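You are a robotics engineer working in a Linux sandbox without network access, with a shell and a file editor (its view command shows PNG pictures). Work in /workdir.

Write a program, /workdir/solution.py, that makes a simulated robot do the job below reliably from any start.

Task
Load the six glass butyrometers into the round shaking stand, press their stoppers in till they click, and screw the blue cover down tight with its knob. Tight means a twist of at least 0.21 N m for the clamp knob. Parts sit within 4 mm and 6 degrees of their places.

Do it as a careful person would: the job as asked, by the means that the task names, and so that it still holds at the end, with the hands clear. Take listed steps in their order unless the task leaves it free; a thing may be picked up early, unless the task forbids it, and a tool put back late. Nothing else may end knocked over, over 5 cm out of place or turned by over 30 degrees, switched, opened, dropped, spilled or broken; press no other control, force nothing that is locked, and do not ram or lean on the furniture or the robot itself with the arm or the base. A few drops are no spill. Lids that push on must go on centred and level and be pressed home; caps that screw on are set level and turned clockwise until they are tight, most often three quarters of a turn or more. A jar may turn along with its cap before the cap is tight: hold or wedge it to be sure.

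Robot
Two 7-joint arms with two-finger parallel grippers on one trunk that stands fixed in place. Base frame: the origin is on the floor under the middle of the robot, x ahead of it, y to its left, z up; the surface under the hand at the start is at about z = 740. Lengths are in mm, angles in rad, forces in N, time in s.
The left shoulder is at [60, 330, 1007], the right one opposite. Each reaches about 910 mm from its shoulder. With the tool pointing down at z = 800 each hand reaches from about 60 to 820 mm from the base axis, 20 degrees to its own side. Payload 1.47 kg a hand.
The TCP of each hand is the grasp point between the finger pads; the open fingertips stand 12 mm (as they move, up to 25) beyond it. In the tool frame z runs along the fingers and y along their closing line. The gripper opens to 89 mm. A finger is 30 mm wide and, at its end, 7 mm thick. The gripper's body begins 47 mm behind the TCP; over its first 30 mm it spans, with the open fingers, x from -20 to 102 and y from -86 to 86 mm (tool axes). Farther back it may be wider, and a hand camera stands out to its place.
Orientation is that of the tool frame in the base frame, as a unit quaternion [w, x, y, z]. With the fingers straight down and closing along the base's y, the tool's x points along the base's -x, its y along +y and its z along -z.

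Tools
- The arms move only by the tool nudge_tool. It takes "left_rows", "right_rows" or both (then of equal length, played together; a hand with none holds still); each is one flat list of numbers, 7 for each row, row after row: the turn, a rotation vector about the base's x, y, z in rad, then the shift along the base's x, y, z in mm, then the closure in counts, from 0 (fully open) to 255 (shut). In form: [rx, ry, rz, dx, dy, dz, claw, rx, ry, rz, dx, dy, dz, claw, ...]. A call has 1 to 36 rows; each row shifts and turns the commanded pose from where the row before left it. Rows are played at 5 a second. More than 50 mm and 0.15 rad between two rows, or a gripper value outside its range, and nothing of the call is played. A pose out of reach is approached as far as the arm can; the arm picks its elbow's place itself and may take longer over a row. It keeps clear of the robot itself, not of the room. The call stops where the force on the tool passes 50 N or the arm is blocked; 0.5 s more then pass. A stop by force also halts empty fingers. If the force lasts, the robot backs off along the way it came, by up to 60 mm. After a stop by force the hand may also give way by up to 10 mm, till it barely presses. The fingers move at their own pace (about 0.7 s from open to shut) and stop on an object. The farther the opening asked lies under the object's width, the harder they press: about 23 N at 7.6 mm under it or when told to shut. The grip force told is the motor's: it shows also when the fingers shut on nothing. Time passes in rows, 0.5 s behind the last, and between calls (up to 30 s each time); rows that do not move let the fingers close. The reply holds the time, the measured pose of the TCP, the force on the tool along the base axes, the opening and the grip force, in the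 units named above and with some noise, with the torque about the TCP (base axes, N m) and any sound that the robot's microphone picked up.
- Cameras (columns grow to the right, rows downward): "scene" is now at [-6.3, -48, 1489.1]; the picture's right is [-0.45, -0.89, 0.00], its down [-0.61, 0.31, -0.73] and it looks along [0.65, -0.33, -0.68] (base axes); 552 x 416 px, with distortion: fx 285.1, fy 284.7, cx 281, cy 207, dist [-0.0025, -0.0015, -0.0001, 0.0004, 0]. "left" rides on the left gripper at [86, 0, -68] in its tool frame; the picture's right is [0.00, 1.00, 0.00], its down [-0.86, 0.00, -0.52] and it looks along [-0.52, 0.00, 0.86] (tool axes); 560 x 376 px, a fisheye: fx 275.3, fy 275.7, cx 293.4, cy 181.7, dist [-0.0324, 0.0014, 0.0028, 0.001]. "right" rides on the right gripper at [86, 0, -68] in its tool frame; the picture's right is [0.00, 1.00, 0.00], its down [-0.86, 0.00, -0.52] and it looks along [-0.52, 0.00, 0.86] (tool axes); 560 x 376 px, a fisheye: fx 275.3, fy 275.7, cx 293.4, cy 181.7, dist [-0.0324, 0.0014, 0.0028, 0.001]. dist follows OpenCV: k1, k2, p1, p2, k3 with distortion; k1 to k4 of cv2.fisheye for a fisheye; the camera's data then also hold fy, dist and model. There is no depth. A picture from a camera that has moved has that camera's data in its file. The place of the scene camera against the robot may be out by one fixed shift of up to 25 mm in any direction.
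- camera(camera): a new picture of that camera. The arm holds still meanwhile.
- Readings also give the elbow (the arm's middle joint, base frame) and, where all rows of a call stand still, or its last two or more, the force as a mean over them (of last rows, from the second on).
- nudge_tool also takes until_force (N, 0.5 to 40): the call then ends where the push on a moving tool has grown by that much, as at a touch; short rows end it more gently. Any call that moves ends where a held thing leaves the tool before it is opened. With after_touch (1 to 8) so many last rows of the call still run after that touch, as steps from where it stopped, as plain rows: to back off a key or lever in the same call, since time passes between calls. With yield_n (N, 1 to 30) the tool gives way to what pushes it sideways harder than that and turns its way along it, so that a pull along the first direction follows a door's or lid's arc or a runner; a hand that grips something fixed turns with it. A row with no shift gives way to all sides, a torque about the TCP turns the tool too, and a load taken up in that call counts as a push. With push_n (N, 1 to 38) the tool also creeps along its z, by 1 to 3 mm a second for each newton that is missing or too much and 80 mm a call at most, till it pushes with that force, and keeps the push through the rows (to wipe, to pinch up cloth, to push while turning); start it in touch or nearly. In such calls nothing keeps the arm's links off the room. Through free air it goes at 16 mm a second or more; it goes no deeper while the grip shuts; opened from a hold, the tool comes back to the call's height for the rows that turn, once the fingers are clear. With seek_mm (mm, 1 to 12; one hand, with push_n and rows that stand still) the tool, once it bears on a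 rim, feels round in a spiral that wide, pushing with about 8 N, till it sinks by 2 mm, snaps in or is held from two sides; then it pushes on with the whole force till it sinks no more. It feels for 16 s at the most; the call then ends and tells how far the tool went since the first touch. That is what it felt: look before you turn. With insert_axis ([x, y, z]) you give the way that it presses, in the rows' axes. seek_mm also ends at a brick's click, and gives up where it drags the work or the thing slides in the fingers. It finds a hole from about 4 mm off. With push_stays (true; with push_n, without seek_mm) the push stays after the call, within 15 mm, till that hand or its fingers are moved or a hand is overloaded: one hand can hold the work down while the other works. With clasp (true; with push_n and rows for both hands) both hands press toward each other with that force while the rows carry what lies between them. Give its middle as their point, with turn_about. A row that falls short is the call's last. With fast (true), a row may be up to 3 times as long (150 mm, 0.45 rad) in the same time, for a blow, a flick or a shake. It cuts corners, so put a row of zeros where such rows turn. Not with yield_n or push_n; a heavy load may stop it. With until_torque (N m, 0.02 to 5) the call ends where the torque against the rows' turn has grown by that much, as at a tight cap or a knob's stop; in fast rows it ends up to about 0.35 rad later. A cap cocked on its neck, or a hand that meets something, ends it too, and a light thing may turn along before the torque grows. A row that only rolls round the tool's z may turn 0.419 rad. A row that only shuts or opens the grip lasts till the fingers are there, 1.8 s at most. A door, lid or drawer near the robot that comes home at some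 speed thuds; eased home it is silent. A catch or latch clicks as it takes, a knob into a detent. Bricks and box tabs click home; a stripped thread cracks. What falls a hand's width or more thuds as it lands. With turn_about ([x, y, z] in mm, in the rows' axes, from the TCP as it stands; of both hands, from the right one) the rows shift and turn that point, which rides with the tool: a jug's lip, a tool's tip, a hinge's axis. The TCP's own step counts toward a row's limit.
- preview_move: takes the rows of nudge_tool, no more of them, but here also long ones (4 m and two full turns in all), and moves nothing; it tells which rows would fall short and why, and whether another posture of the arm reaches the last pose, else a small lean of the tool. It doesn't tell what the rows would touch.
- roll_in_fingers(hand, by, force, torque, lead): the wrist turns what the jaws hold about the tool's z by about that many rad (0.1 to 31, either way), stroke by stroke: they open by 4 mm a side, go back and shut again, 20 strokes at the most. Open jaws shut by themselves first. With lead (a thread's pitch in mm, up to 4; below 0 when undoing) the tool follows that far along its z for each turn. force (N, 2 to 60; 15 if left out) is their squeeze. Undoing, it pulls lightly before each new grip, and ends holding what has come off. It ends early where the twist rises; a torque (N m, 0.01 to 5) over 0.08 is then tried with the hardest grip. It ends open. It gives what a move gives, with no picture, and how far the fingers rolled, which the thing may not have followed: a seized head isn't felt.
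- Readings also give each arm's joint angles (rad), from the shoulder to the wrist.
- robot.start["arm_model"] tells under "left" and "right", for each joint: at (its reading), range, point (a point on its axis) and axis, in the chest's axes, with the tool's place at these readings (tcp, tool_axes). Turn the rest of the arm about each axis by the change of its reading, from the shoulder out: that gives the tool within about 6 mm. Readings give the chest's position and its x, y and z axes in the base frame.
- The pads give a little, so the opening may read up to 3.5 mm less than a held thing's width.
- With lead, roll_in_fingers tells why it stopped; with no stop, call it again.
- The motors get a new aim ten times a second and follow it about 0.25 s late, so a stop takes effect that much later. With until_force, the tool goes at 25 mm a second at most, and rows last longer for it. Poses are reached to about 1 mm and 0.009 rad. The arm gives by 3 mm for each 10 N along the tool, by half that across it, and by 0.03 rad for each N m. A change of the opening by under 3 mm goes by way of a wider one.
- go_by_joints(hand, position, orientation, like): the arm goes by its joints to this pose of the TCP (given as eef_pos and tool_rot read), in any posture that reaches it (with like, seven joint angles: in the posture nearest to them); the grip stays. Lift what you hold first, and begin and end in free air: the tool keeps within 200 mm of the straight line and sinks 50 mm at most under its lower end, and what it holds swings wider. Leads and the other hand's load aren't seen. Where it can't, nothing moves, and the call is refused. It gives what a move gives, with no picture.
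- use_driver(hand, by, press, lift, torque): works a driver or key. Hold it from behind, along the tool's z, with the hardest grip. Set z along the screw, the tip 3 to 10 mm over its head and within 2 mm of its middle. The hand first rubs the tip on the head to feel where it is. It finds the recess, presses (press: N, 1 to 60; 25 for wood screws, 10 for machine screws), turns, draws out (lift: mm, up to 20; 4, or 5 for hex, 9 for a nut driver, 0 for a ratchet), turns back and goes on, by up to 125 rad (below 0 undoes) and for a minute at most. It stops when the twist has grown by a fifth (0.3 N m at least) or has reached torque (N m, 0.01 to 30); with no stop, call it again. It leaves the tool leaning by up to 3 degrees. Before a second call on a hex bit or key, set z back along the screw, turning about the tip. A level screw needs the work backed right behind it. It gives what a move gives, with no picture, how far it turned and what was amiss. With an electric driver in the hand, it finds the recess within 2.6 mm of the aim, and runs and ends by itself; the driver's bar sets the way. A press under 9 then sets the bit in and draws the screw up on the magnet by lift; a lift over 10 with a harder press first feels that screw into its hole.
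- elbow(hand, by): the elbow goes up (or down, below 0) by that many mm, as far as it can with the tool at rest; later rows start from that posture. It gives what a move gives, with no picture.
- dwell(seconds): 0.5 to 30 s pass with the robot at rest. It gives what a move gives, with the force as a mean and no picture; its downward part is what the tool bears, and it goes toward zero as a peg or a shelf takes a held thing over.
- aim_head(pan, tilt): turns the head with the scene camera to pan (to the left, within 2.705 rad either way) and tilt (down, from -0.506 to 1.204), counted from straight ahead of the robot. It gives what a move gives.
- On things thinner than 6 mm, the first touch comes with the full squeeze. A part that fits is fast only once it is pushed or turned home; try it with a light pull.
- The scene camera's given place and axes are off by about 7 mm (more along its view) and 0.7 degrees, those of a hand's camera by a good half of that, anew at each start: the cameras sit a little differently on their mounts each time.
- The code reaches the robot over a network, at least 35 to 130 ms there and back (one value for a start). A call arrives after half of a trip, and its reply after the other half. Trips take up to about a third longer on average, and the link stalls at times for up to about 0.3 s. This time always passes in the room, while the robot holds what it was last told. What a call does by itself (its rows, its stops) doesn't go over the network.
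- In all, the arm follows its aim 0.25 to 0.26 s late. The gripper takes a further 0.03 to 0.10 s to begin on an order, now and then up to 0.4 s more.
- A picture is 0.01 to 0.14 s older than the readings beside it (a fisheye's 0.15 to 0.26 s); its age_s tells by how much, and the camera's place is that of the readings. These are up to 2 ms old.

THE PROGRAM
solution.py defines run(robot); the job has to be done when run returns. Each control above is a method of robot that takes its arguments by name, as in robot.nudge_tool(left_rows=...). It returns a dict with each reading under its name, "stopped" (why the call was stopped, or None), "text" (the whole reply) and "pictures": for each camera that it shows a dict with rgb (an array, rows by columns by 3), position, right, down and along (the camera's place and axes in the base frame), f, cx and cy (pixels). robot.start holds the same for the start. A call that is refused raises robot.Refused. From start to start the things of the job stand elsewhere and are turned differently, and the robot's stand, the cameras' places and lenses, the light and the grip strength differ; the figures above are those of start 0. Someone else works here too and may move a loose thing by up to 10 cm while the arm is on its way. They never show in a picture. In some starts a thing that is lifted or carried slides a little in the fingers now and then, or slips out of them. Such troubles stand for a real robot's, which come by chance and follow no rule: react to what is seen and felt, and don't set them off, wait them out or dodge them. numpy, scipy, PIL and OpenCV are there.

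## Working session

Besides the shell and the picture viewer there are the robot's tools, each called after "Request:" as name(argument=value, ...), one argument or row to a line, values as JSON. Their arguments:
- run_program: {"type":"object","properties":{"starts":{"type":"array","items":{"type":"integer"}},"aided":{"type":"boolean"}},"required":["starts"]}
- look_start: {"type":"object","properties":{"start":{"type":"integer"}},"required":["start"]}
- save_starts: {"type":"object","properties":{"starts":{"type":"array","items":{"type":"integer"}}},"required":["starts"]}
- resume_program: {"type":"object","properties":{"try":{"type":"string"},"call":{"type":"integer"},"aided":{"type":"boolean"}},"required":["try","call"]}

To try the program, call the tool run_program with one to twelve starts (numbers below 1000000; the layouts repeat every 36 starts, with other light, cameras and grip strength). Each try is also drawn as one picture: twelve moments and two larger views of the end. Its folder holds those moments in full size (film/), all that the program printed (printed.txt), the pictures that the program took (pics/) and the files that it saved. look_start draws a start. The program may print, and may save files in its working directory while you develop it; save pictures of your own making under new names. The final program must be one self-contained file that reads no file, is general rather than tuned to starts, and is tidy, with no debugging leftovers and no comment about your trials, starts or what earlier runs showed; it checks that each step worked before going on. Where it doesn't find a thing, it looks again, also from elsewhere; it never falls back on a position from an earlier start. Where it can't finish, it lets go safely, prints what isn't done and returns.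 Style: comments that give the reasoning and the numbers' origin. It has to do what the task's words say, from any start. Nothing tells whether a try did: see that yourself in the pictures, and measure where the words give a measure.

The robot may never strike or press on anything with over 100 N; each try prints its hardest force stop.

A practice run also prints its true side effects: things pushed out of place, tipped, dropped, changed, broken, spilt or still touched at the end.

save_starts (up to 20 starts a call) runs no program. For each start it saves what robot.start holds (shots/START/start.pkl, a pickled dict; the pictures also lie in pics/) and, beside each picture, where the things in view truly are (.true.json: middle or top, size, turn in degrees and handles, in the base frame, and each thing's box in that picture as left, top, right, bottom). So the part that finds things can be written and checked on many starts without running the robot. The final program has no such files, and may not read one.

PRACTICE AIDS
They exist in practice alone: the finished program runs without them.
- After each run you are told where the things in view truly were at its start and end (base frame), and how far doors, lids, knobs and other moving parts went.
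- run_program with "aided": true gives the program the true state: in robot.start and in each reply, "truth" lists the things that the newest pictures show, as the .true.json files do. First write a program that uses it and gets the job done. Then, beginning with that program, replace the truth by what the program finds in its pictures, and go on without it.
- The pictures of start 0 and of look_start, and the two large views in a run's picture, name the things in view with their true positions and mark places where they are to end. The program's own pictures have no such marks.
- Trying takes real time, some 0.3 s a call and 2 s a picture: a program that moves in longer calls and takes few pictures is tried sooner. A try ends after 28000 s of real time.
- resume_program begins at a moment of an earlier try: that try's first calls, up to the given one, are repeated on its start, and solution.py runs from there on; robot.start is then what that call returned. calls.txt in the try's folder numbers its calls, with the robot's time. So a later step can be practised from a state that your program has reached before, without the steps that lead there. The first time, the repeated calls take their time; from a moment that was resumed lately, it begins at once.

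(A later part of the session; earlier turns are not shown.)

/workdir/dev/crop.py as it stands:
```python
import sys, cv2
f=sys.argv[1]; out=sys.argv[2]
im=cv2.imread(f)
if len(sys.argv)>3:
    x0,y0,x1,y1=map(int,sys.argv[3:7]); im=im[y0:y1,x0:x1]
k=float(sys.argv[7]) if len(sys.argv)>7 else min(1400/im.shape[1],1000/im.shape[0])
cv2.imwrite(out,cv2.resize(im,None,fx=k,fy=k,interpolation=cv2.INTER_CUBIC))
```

View /workdir/v/a.png

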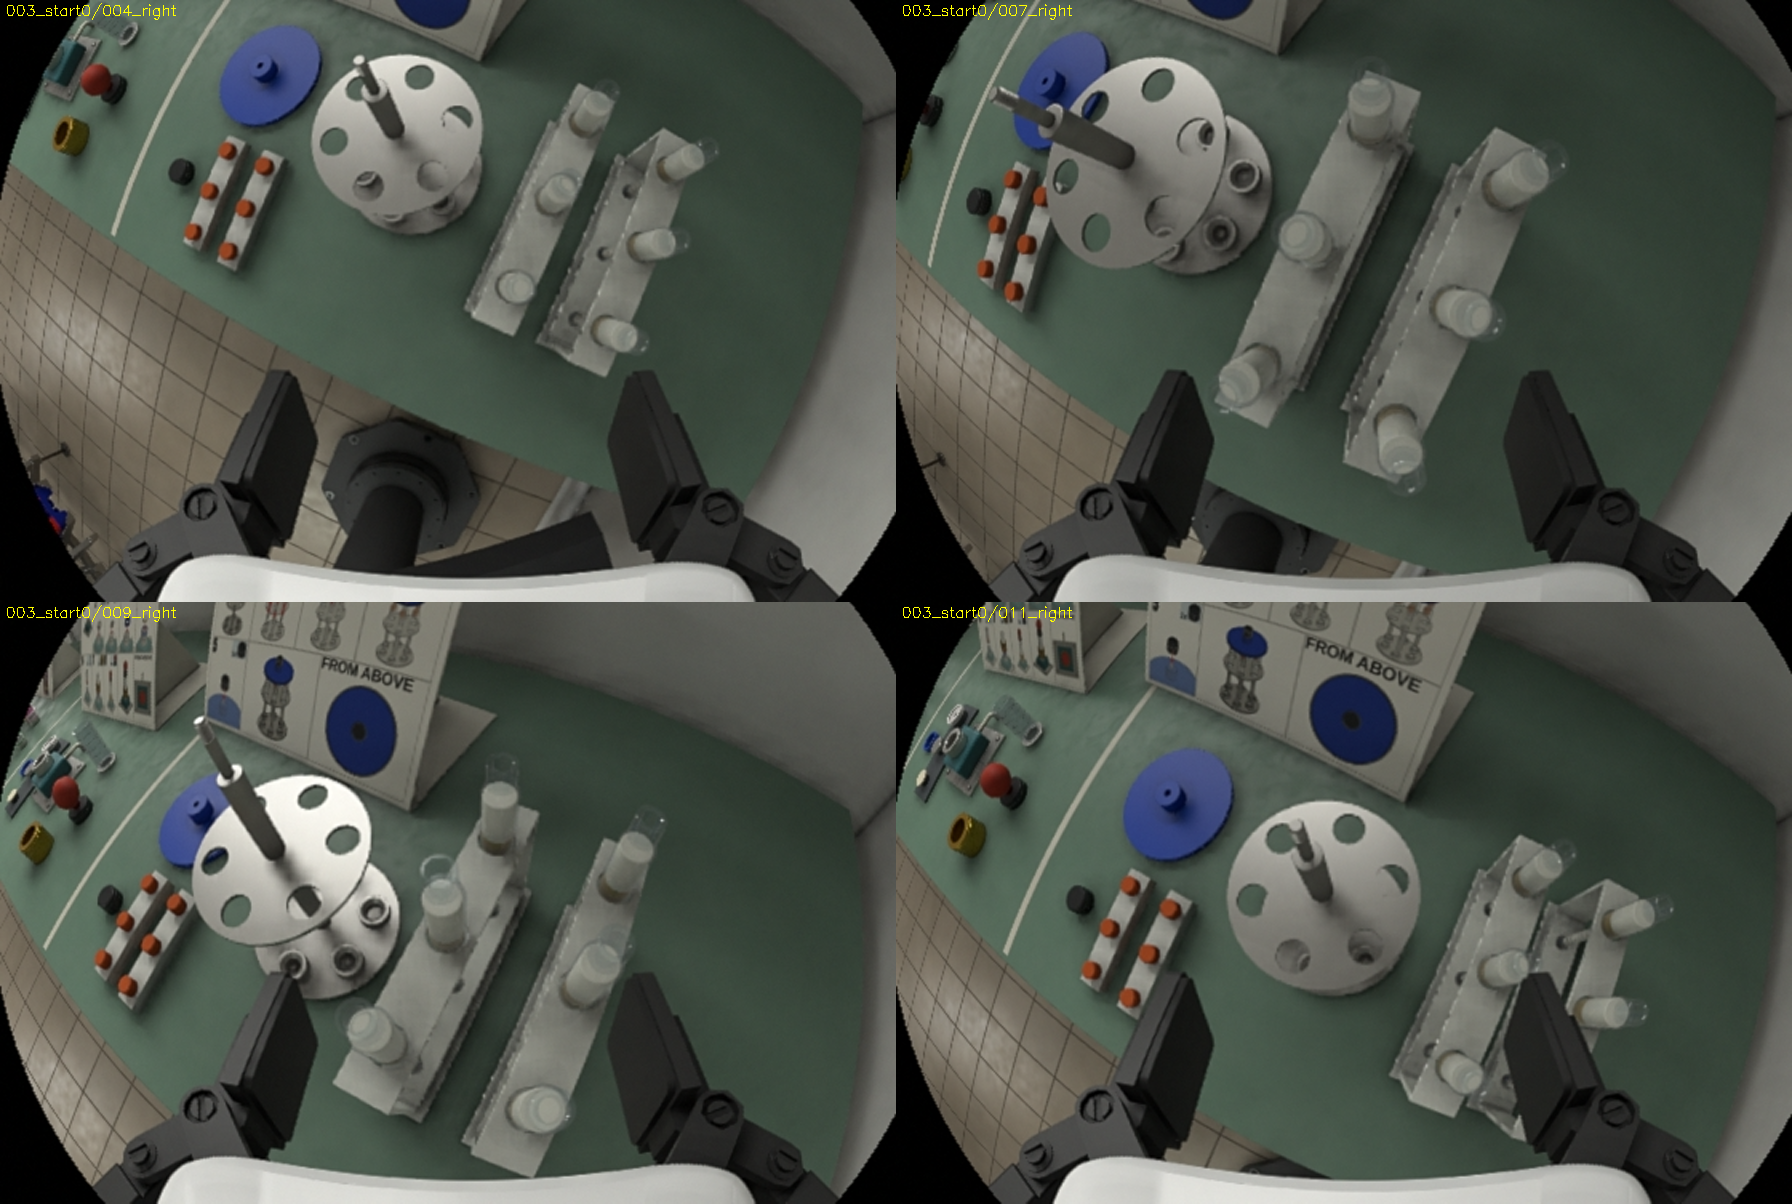

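View /workdir/v/b.png

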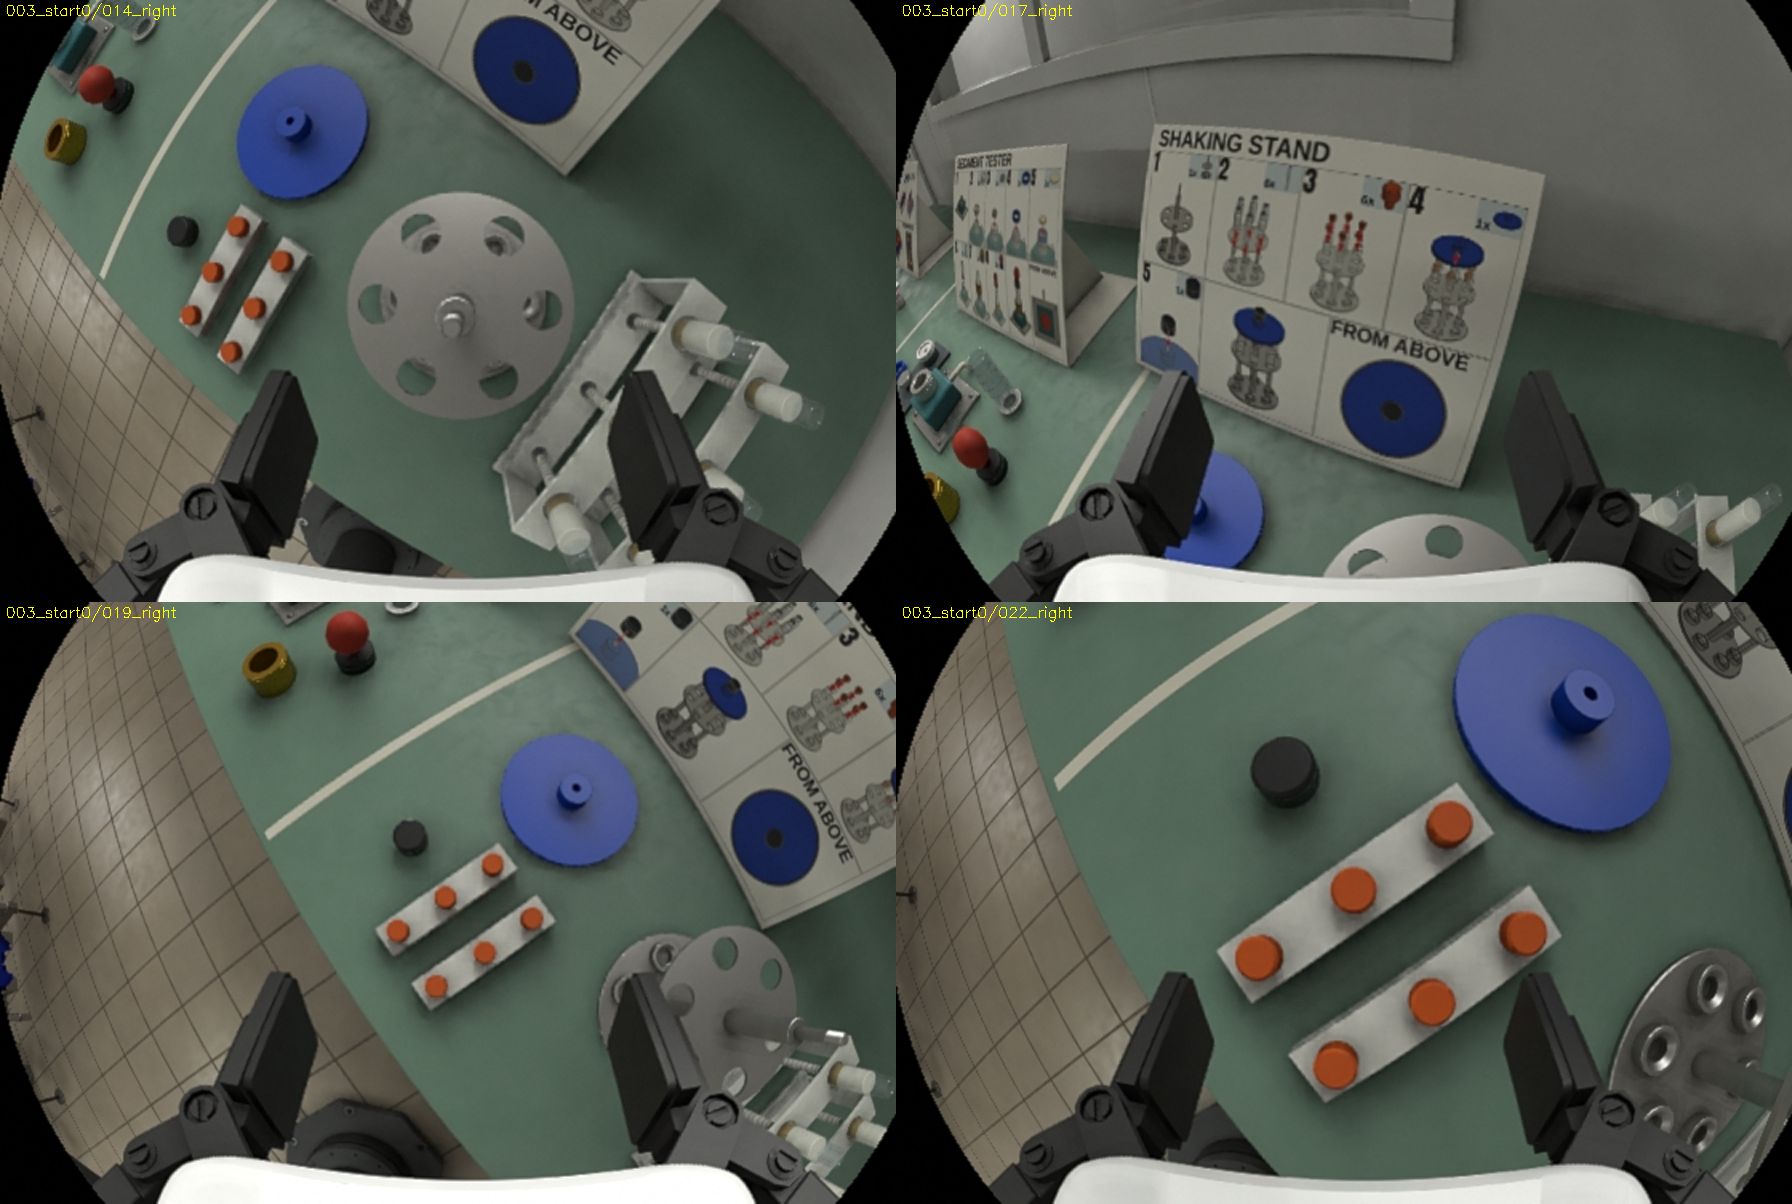

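View /workdir/v/c.png

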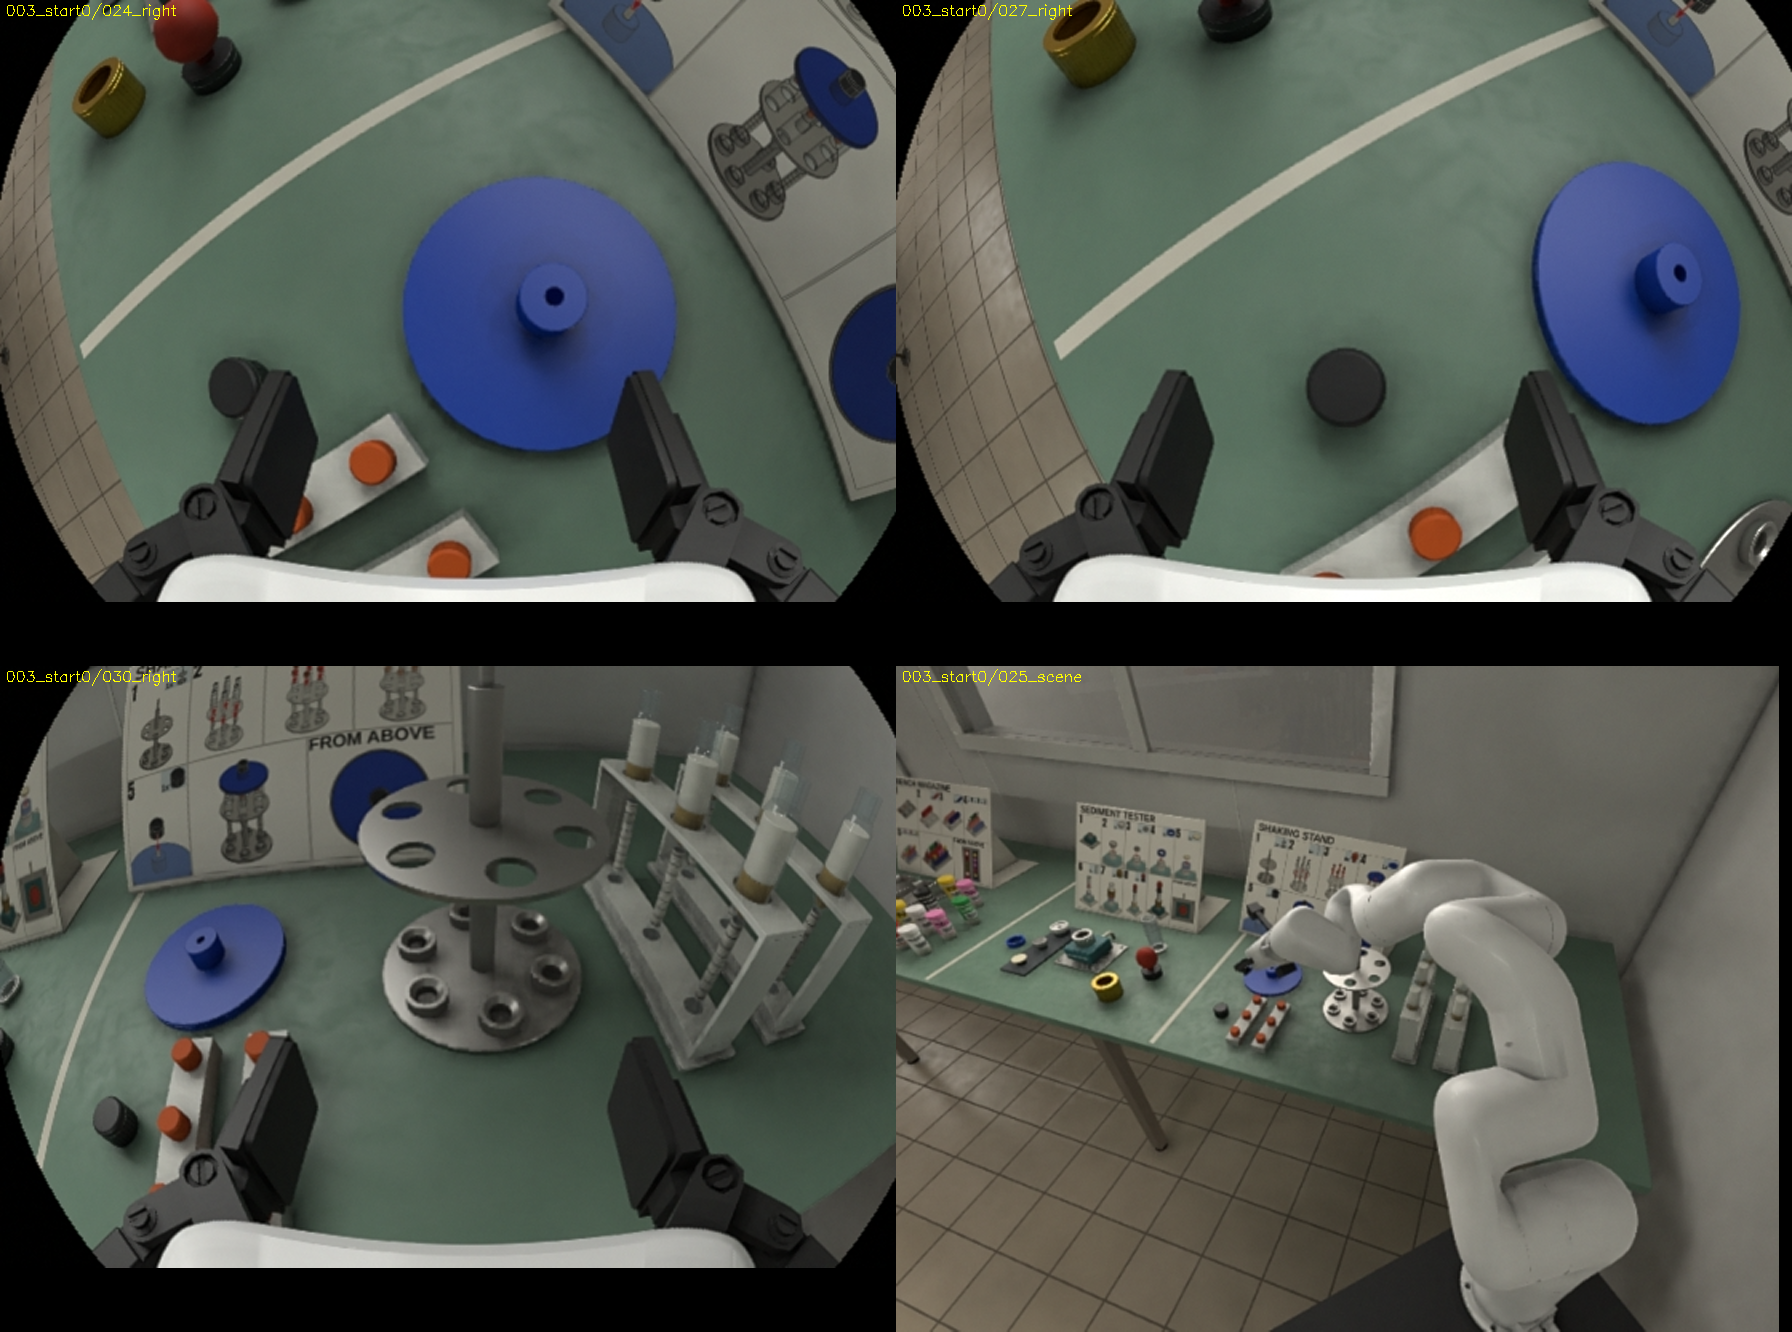

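```bash
cd /workdir; P=runs/003_start0/pics; python dev/crop.py $P/030_right.png v/a.png 210 0 560 260; python dev/crop.py $P/017_right.png v/b.png 140 70 420 310; python - <<'E'
import pickle
L=pickle.load(open('/workdir/runs/003_start0/log.pkl','rb'))
r=L[0][1]; print(r['taken'], r['text']); print({k:v for k,v in r['pictures']['right'].items() if k!='rgb'}); print(r['truth'][0])
E
```

```text
 taken
{'position': array([ 517.5, -413.1, 1201.3]), 'right': array([-0.3437, -0.9391,  0.0037]), 'down': array([-0.9389,  0.3437,  0.0176]), 'along': array([-0.0179,  0.0025, -0.9998]), 'f': 275.3, 'cx': 293.4, 'cy': 181.7, 'fy': 275.7, 'dist': array([-0.0324,  0.0014,  0.0028,  0.001 ]), 'model': 'fisheye', 'age_s': 0.201}
{'name': 'shaking stand', 'centre': [655.0, -402.0, 865.0], 'size': [150.0, 150.0, 250.0], 'yaw': -162.0, 'tilt': 0, 'foot_top_z': [740.0, 990.0]}
```

View /workdir/v/a.png

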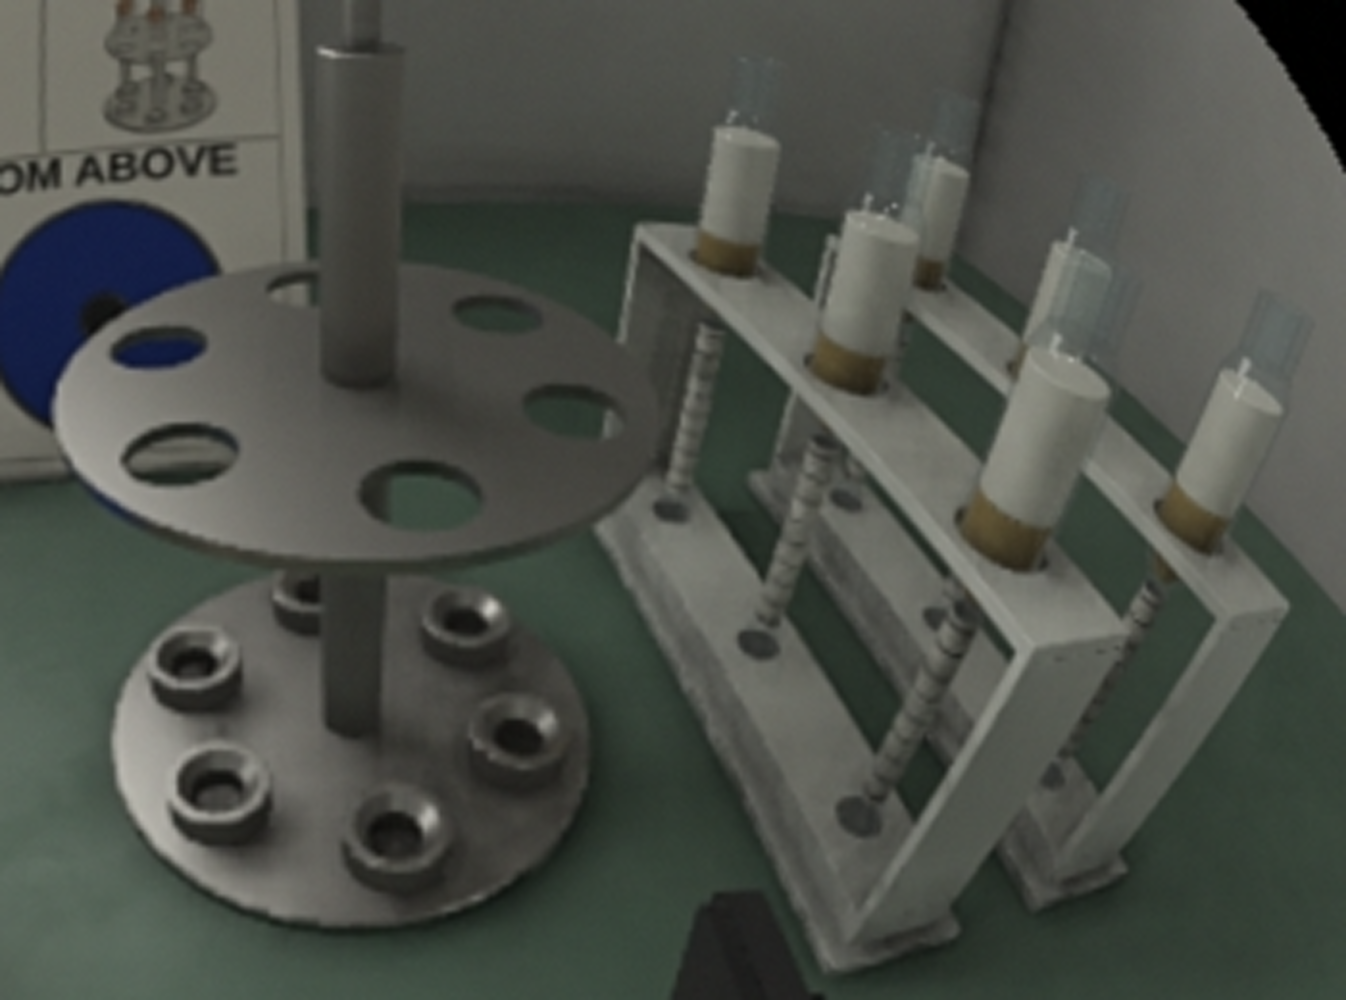

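View /workdir/v/b.png

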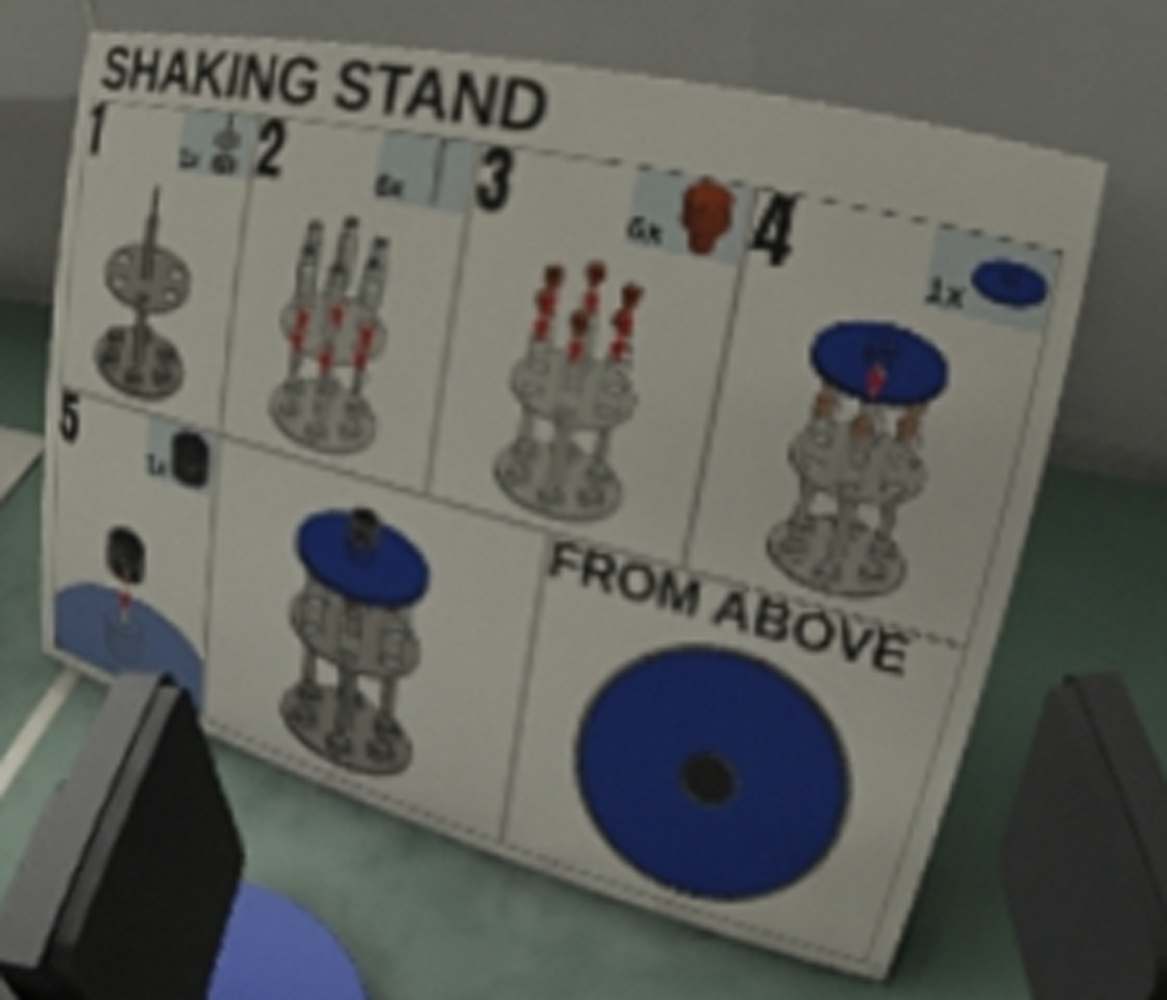

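```bash
cd /workdir; cat > dev/geo.py <<'E'
import numpy as np, cv2, json, pickle
from scipy.spatial.transform import Rotation as Rot
from scipy.optimize import least_squares
from scipy.ndimage import map_coordinates
def loadpic(f):
    d=json.load(open(f[:-4]+'.json')); d['rgb']=cv2.imread(f)[:,:,::-1].copy(); return d
class View:
    def __init__(s,d,mount=None):
        s.rgb=d['rgb']; s.p0=np.array(d['position'],float)
        s.R0=Rot.from_matrix(np.array([d['right'],d['down'],d['along']]).T).as_matrix()
        s.f=np.array([d['f'],d['fy']]); s.c=np.array([d['cx'],d['cy']]); s.k=np.array(d['dist']); s.fish=d['model']=='fisheye'
        s.set(np.zeros(6) if mount is None else mount)
    def set(s,m):
        s.p=s.p0+s.R0@m[:3]; s.R=s.R0@Rot.from_rotvec(m[3:6]).as_matrix()
    def proj(s,X):
        c=(np.asarray(X,float)-s.p)@s.R; r=np.hypot(c[...,0],c[...,1])+1e-9
        if s.fish:
            t=np.arctan2(r,c[...,2]); t2=t*t; k=s.k
            g=t*(1+t2*(k[0]+t2*(k[1]+t2*(k[2]+t2*k[3]))))/r
        else:
            t2=(r/c[...,2])**2; g=(1+t2*(s.k[0]+t2*s.k[1]))/c[...,2]
        return c[...,:2]*g[...,None]*s.f+s.c
    def ray(s,uv):
        d=(np.asarray(uv,float)-s.c)/s.f; r=np.hypot(d[...,0],d[...,1])+1e-9; t=r.copy(); k=s.k
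        if s.fish:
            for _ in range(8):
                t2=t*t; t=r/(1+t2*(k[0]+t2*(k[1]+t2*(k[2]+t2*k[3]))))
        else: t=np.arctan(r)
        v=np.concatenate([d*(np.sin(t)/r)[...,None],np.cos(t)[...,None]],-1)
        return v@s.R.T
    def hit(s,uv,z):
        d=s.ray(uv); return s.p+d*((z-s.p[2])/d[...,2])[...,None]
    def ortho(s,c,z,half,res,ex=None,ey=None):
        g=np.arange(-half,half+1e-6,res)
        ex=np.array([0,-1,0.]) if ex is None else ex; ey=np.array([-1,0,0.]) if ey is None else ey
        X=np.array([c[0],c[1],z])+g[None,:,None]*ex+g[:,None,None]*ey
        uv=s.proj(X).astype(np.float32)
        return cv2.remap(s.rgb,uv[...,0],uv[...,1],cv2.INTER_CUBIC)
def circ(c,r,n=48,a0=0,a1=2*np.pi):
    a=np.linspace(a0,a1,n,endpoint=False); return np.asarray(c,float)+r*np.stack([np.cos(a),np.sin(a),0*a],-1)
def draw(v,curves,k=3,box=None):
    im=cv2.resize(v.rgb[:,:,::-1],None,fx=k,fy=k,interpolation=cv2.INTER_CUBIC)
    for X in curves:
        for u in (v.proj(X)+.5)*k-.5:
            cv2.circle(im,(int(round(u[0])),int(round(u[1]))),1,(255,0,255),-1)
    if box: im=im[box[1]*k:box[3]*k,box[0]*k:box[2]*k]
    return im
def side(v,c,z,half,res=0.15,grid=10):
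    """rectify on the vertical plane through c that faces the camera"""
    d=np.array([c[0],c[1],0])-v.p*[1,1,0]; d/=np.linalg.norm(d)
    im=v.ortho(c,z,half,res,np.array([d[1],-d[0],0]),np.array([0,0,-1.]))[:,:,::-1].copy()
    for zz in range(int((z-half)//grid+1)*grid,int(z+half),grid):
        y=int((z+half-zz)/res); cv2.line(im,(0,y),(25,y),(0,255,255),1); cv2.putText(im,str(zz),(26,y+4),0,0.4,(0,255,255))
        cv2.line(im,(int(half/res)-4,y),(int(half/res)+4,y),(0,255,255),1)
    for xx in range(-int(half//5)*5,int(half),5):
        x=int((half+xx)/res); cv2.line(im,(x,0),(x,12 if xx%10==0 else 6),(0,255,255),1)
    return im
E
cat > dev/m1.py <<'E'
import sys; sys.path.insert(0,'dev')
from geo import *
P='runs/003_start0/pics/'
v=View(loadpic(P+'030_right.png')); w=View(loadpic(P+'009_right.png'))
a=side(v,(655,-402),865,135,0.3); b=side(v,(502,-446),850,135,0.3)
cv2.imwrite('v/a.png',np.hstack([a,b]))
print(v.p,w.p)
E
python dev/m1.py
```

```text
[ 536.2 -216.   982.6] [ 454.2 -475.4 1098.9]
```

View /workdir/v/a.png

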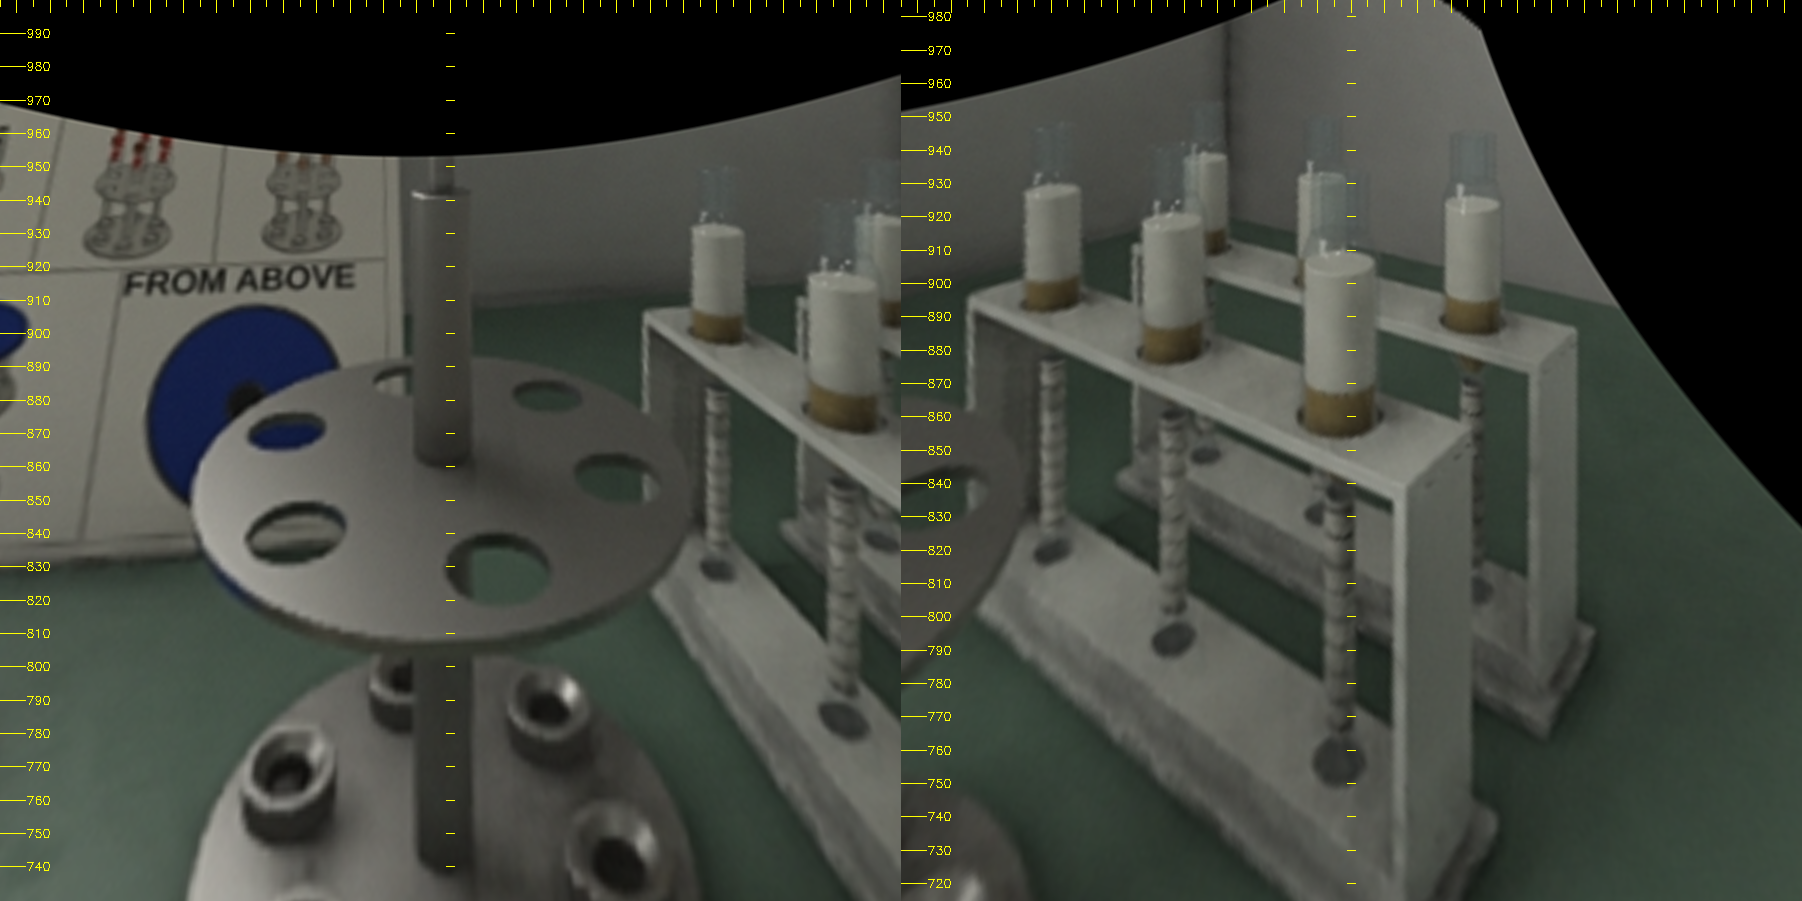

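```bash
cd /workdir; cat > dev/m2.py <<'E'
import sys; sys.path.insert(0,'dev')
from geo import *
P='runs/003_start0/pics/'
V=[View(loadpic(P+f'{i:03d}_right.png')) for i in (4,7,9,11,14,19,22,24,27,30)]
for v in V: v.g=np.sqrt(v.rgb.astype(np.float32))
names=dict(sx=655,sy=-402,syaw=np.radians(-162),zp=862,Rp=72,Rh=52,rh=13.5,cx=850,cy=-271,cz=746,cR=72.5,hz=770,hr=15,hh=4.5,kx=778,ky=-122,kz=763,kr=15,stz=772,str=10,zb=746,Rb=75)
ST=[(646,-172),(688,-130),(682,-209),(725,-166),(719,-246),(762,-203)]
for i,s in enumerate(ST): names[f'x{i}']=s[0]; names[f'y{i}']=s[1]
for i in range(6): names[f'm{i}']=0
K=list(names); x=np.array([names[k] for k in K],float)
def circles(x):
    p=dict(zip(K,x)); C=[]
    C.append((p['sx'],p['sy'],p['zp'],p['Rp'],'far'))
    for i in range(6):
        a=p['syaw']+i*np.pi/3; C.append((p['sx']+p['Rh']*np.cos(a),p['sy']+p['Rh']*np.sin(a),p['zp'],p['rh'],'near'))
    C.append((p['cx'],p['cy'],p['cz'],p['cR'],'far')); C.append((p['cx'],p['cy'],p['hz'],p['hr'],'all')); C.append((p['cx'],p['cy'],p['hz'],p['hh'],'all'))
    C.append((p['kx'],p['ky'],p['kz'],p['kr'],'far'))
    for i in range(6): C.append((p[f'x{i}'],p[f'y{i}'],p['stz'],p['str'],'far'))
    return C
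def pts(C,ci,a):
    A=np.array([c[:4] for c in C])[ci]; return A[:,:3]+A[:,3:]*np.stack([np.cos(a),np.sin(a),0*a],-1)
for rng in (6,4,3,2,1.5,1.5):
    C=circles(x); obs=[]
    for v in V:
        v.set(x[-6:]); ci=[];aa=[]
        for j,c in enumerate(C):
            n=int(np.clip(c[3]*2,16,100)); a=np.arange(n)*2*np.pi/n
            X=np.array(c[:3])+c[3]*np.stack([np.cos(a),np.sin(a),0*a],-1)
            s=((X-v.p)[:,:2]*np.stack([np.cos(a),np.sin(a)],-1)).sum(1)
            ok=s>0 if c[4]=='far' else s<0 if c[4]=='near' else s==s
            ci+=[j]*ok.sum(); aa+=list(a[ok])
        ci=np.array(ci); aa=np.array(aa)
        u=v.proj(pts(C,ci,aa)); t=v.proj(pts(C,ci,aa+.01))-u; t/=np.linalg.norm(t,axis=1)[:,None]; n=t[:,::-1]*[1,-1]
        s=np.arange(-rng-.5,rng+.51,.25); S=u[:,None]+s[None,:,None]*n[:,None]
        pr=np.stack([map_coordinates(v.g[...,c],[S[...,1],S[...,0]],order=3) for c in range(3)],-1)
        g=np.linalg.norm(pr[:,4:]-pr[:,:-4],axis=-1); k=g.argmax(1); ok=(k>0)&(k<g.shape[1]-1)&(g.max(1)>.6)&(u[:,0]>10)&(u[:,0]<550)&(u[:,1]>3)&(u[:,1]<345)
        k=np.clip(k,1,g.shape[1]-2); I=np.arange(len(k)); d=(g[I,k-1]-g[I,k+1])/(2*(g[I,k-1]-2*g[I,k]+g[I,k+1])-1e-9)
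        e=u+n*(s[k+2]+d*.25)[:,None]; obs.append((ci[ok],aa[ok],e[ok],n[ok]))
    def res(x,split=False):
        C=circles(x); r=[]
        for v,(ci,aa,e,n) in zip(V,obs):
            v.set(x[-6:]); r.append(((v.proj(pts(C,ci,aa))-e)*n).sum(1))
        return r if split else np.concatenate(r)
    x=least_squares(res,x,loss='cauchy',f_scale=rng/6,x_scale='jac').x
    print(rng,[round(np.median(np.abs(r)),2) for r in res(x,True)])
print({k:round(a,4 if k[0]=='m' or k=='syaw' else 2) for k,a in zip(K,x.tolist())})
np.save('dev/mount0.npy',x[-6:])
C=circles(x); ims=[draw(V[i],[circ(c[:3],c[3],24) for c in C],2) for i in (1,4,7,9)]
cv2.imwrite('v/a.png',np.vstack([np.hstack(ims[:2]),np.hstack(ims[2:])]))
E
time python dev/m2.py
```

```text
6 [np.float64(0.44), np.float64(0.61), np.float64(0.4), np.float64(0.88), np.float64(0.94), np.float64(0.41), np.float64(1.91), np.float64(1.88), np.float64(0.47), np.float64(0.53)]
4 [np.float64(0.31), np.float64(0.58), np.float64(0.29), np.float64(0.89), np.float64(0.8), np.float64(0.25), np.float64(1.85), np.float64(2.12), np.float64(0.22), np.float64(0.36)]
3 [np.float64(0.26), np.float64(0.54), np.float64(0.26), np.float64(0.83), np.float64(0.8), np.float64(0.21), np.float64(1.25), np.float64(1.53), np.float64(0.18), np.float64(0.31)]
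2 [np.float64(0.22), np.float64(0.52), np.float64(0.25), np.float64(0.83), np.float64(0.8), np.float64(0.2), np.float64(0.43), np.float64(0.91), np.float64(0.17), np.float64(0.29)]
1.5 [np.float64(0.2), np.float64(0.48), np.float64(0.23), np.float64(0.75), np.float64(0.76), np.float64(0.21), np.float64(0.29), np.float64(0.75), np.float64(0.17), np.float64(0.25)]
1.5 [np.float64(0.21), np.float64(0.5), np.float64(0.23), np.float64(0.78), np.float64(0.74), np.float64(0.21), np.float64(0.32), np.float64(0.76), np.float64(0.16), np.float64(0.23)]
{'sx': 653.8, 'sy': -402.72, 'syaw': -2.8322, 'zp': 863.85, 'Rp': 72.23, 'Rh': 51.89, 'rh': 12.28, 'cx': 848.49, 'cy': -272.42, 'cz': 747.28, 'cR': 71.29, 'hz': 767.75, 'hr': 15.55, 'hh': 2.17, 'kx': 776.34, 'ky': -123.94, 'kz': 758.74, 'kr': 15.7, 'stz': 768.44, 'str': 9.84, 'zb': -275946710978430.03, 'Rb': -540623270205113.56, 'x0': 644.77, 'y0': -174.03, 'x1': 685.87, 'y1': -132.12, 'x2': 682.22, 'y2': -210.7, 'x3': 724.97, 'y3': -167.91, 'x4': 716.8, 'y4': -247.28, 'x5': 759.07, 'y5': -205.23, 'm0': 4.3122, 'm1': 0.6942, 'm2': -2.6355, 'm3': -0.0034, 'm4': -0.0028, 'm5': 0.0038}
real	0m3.875s
user	0m6.957s
sys	0m0.096s
```

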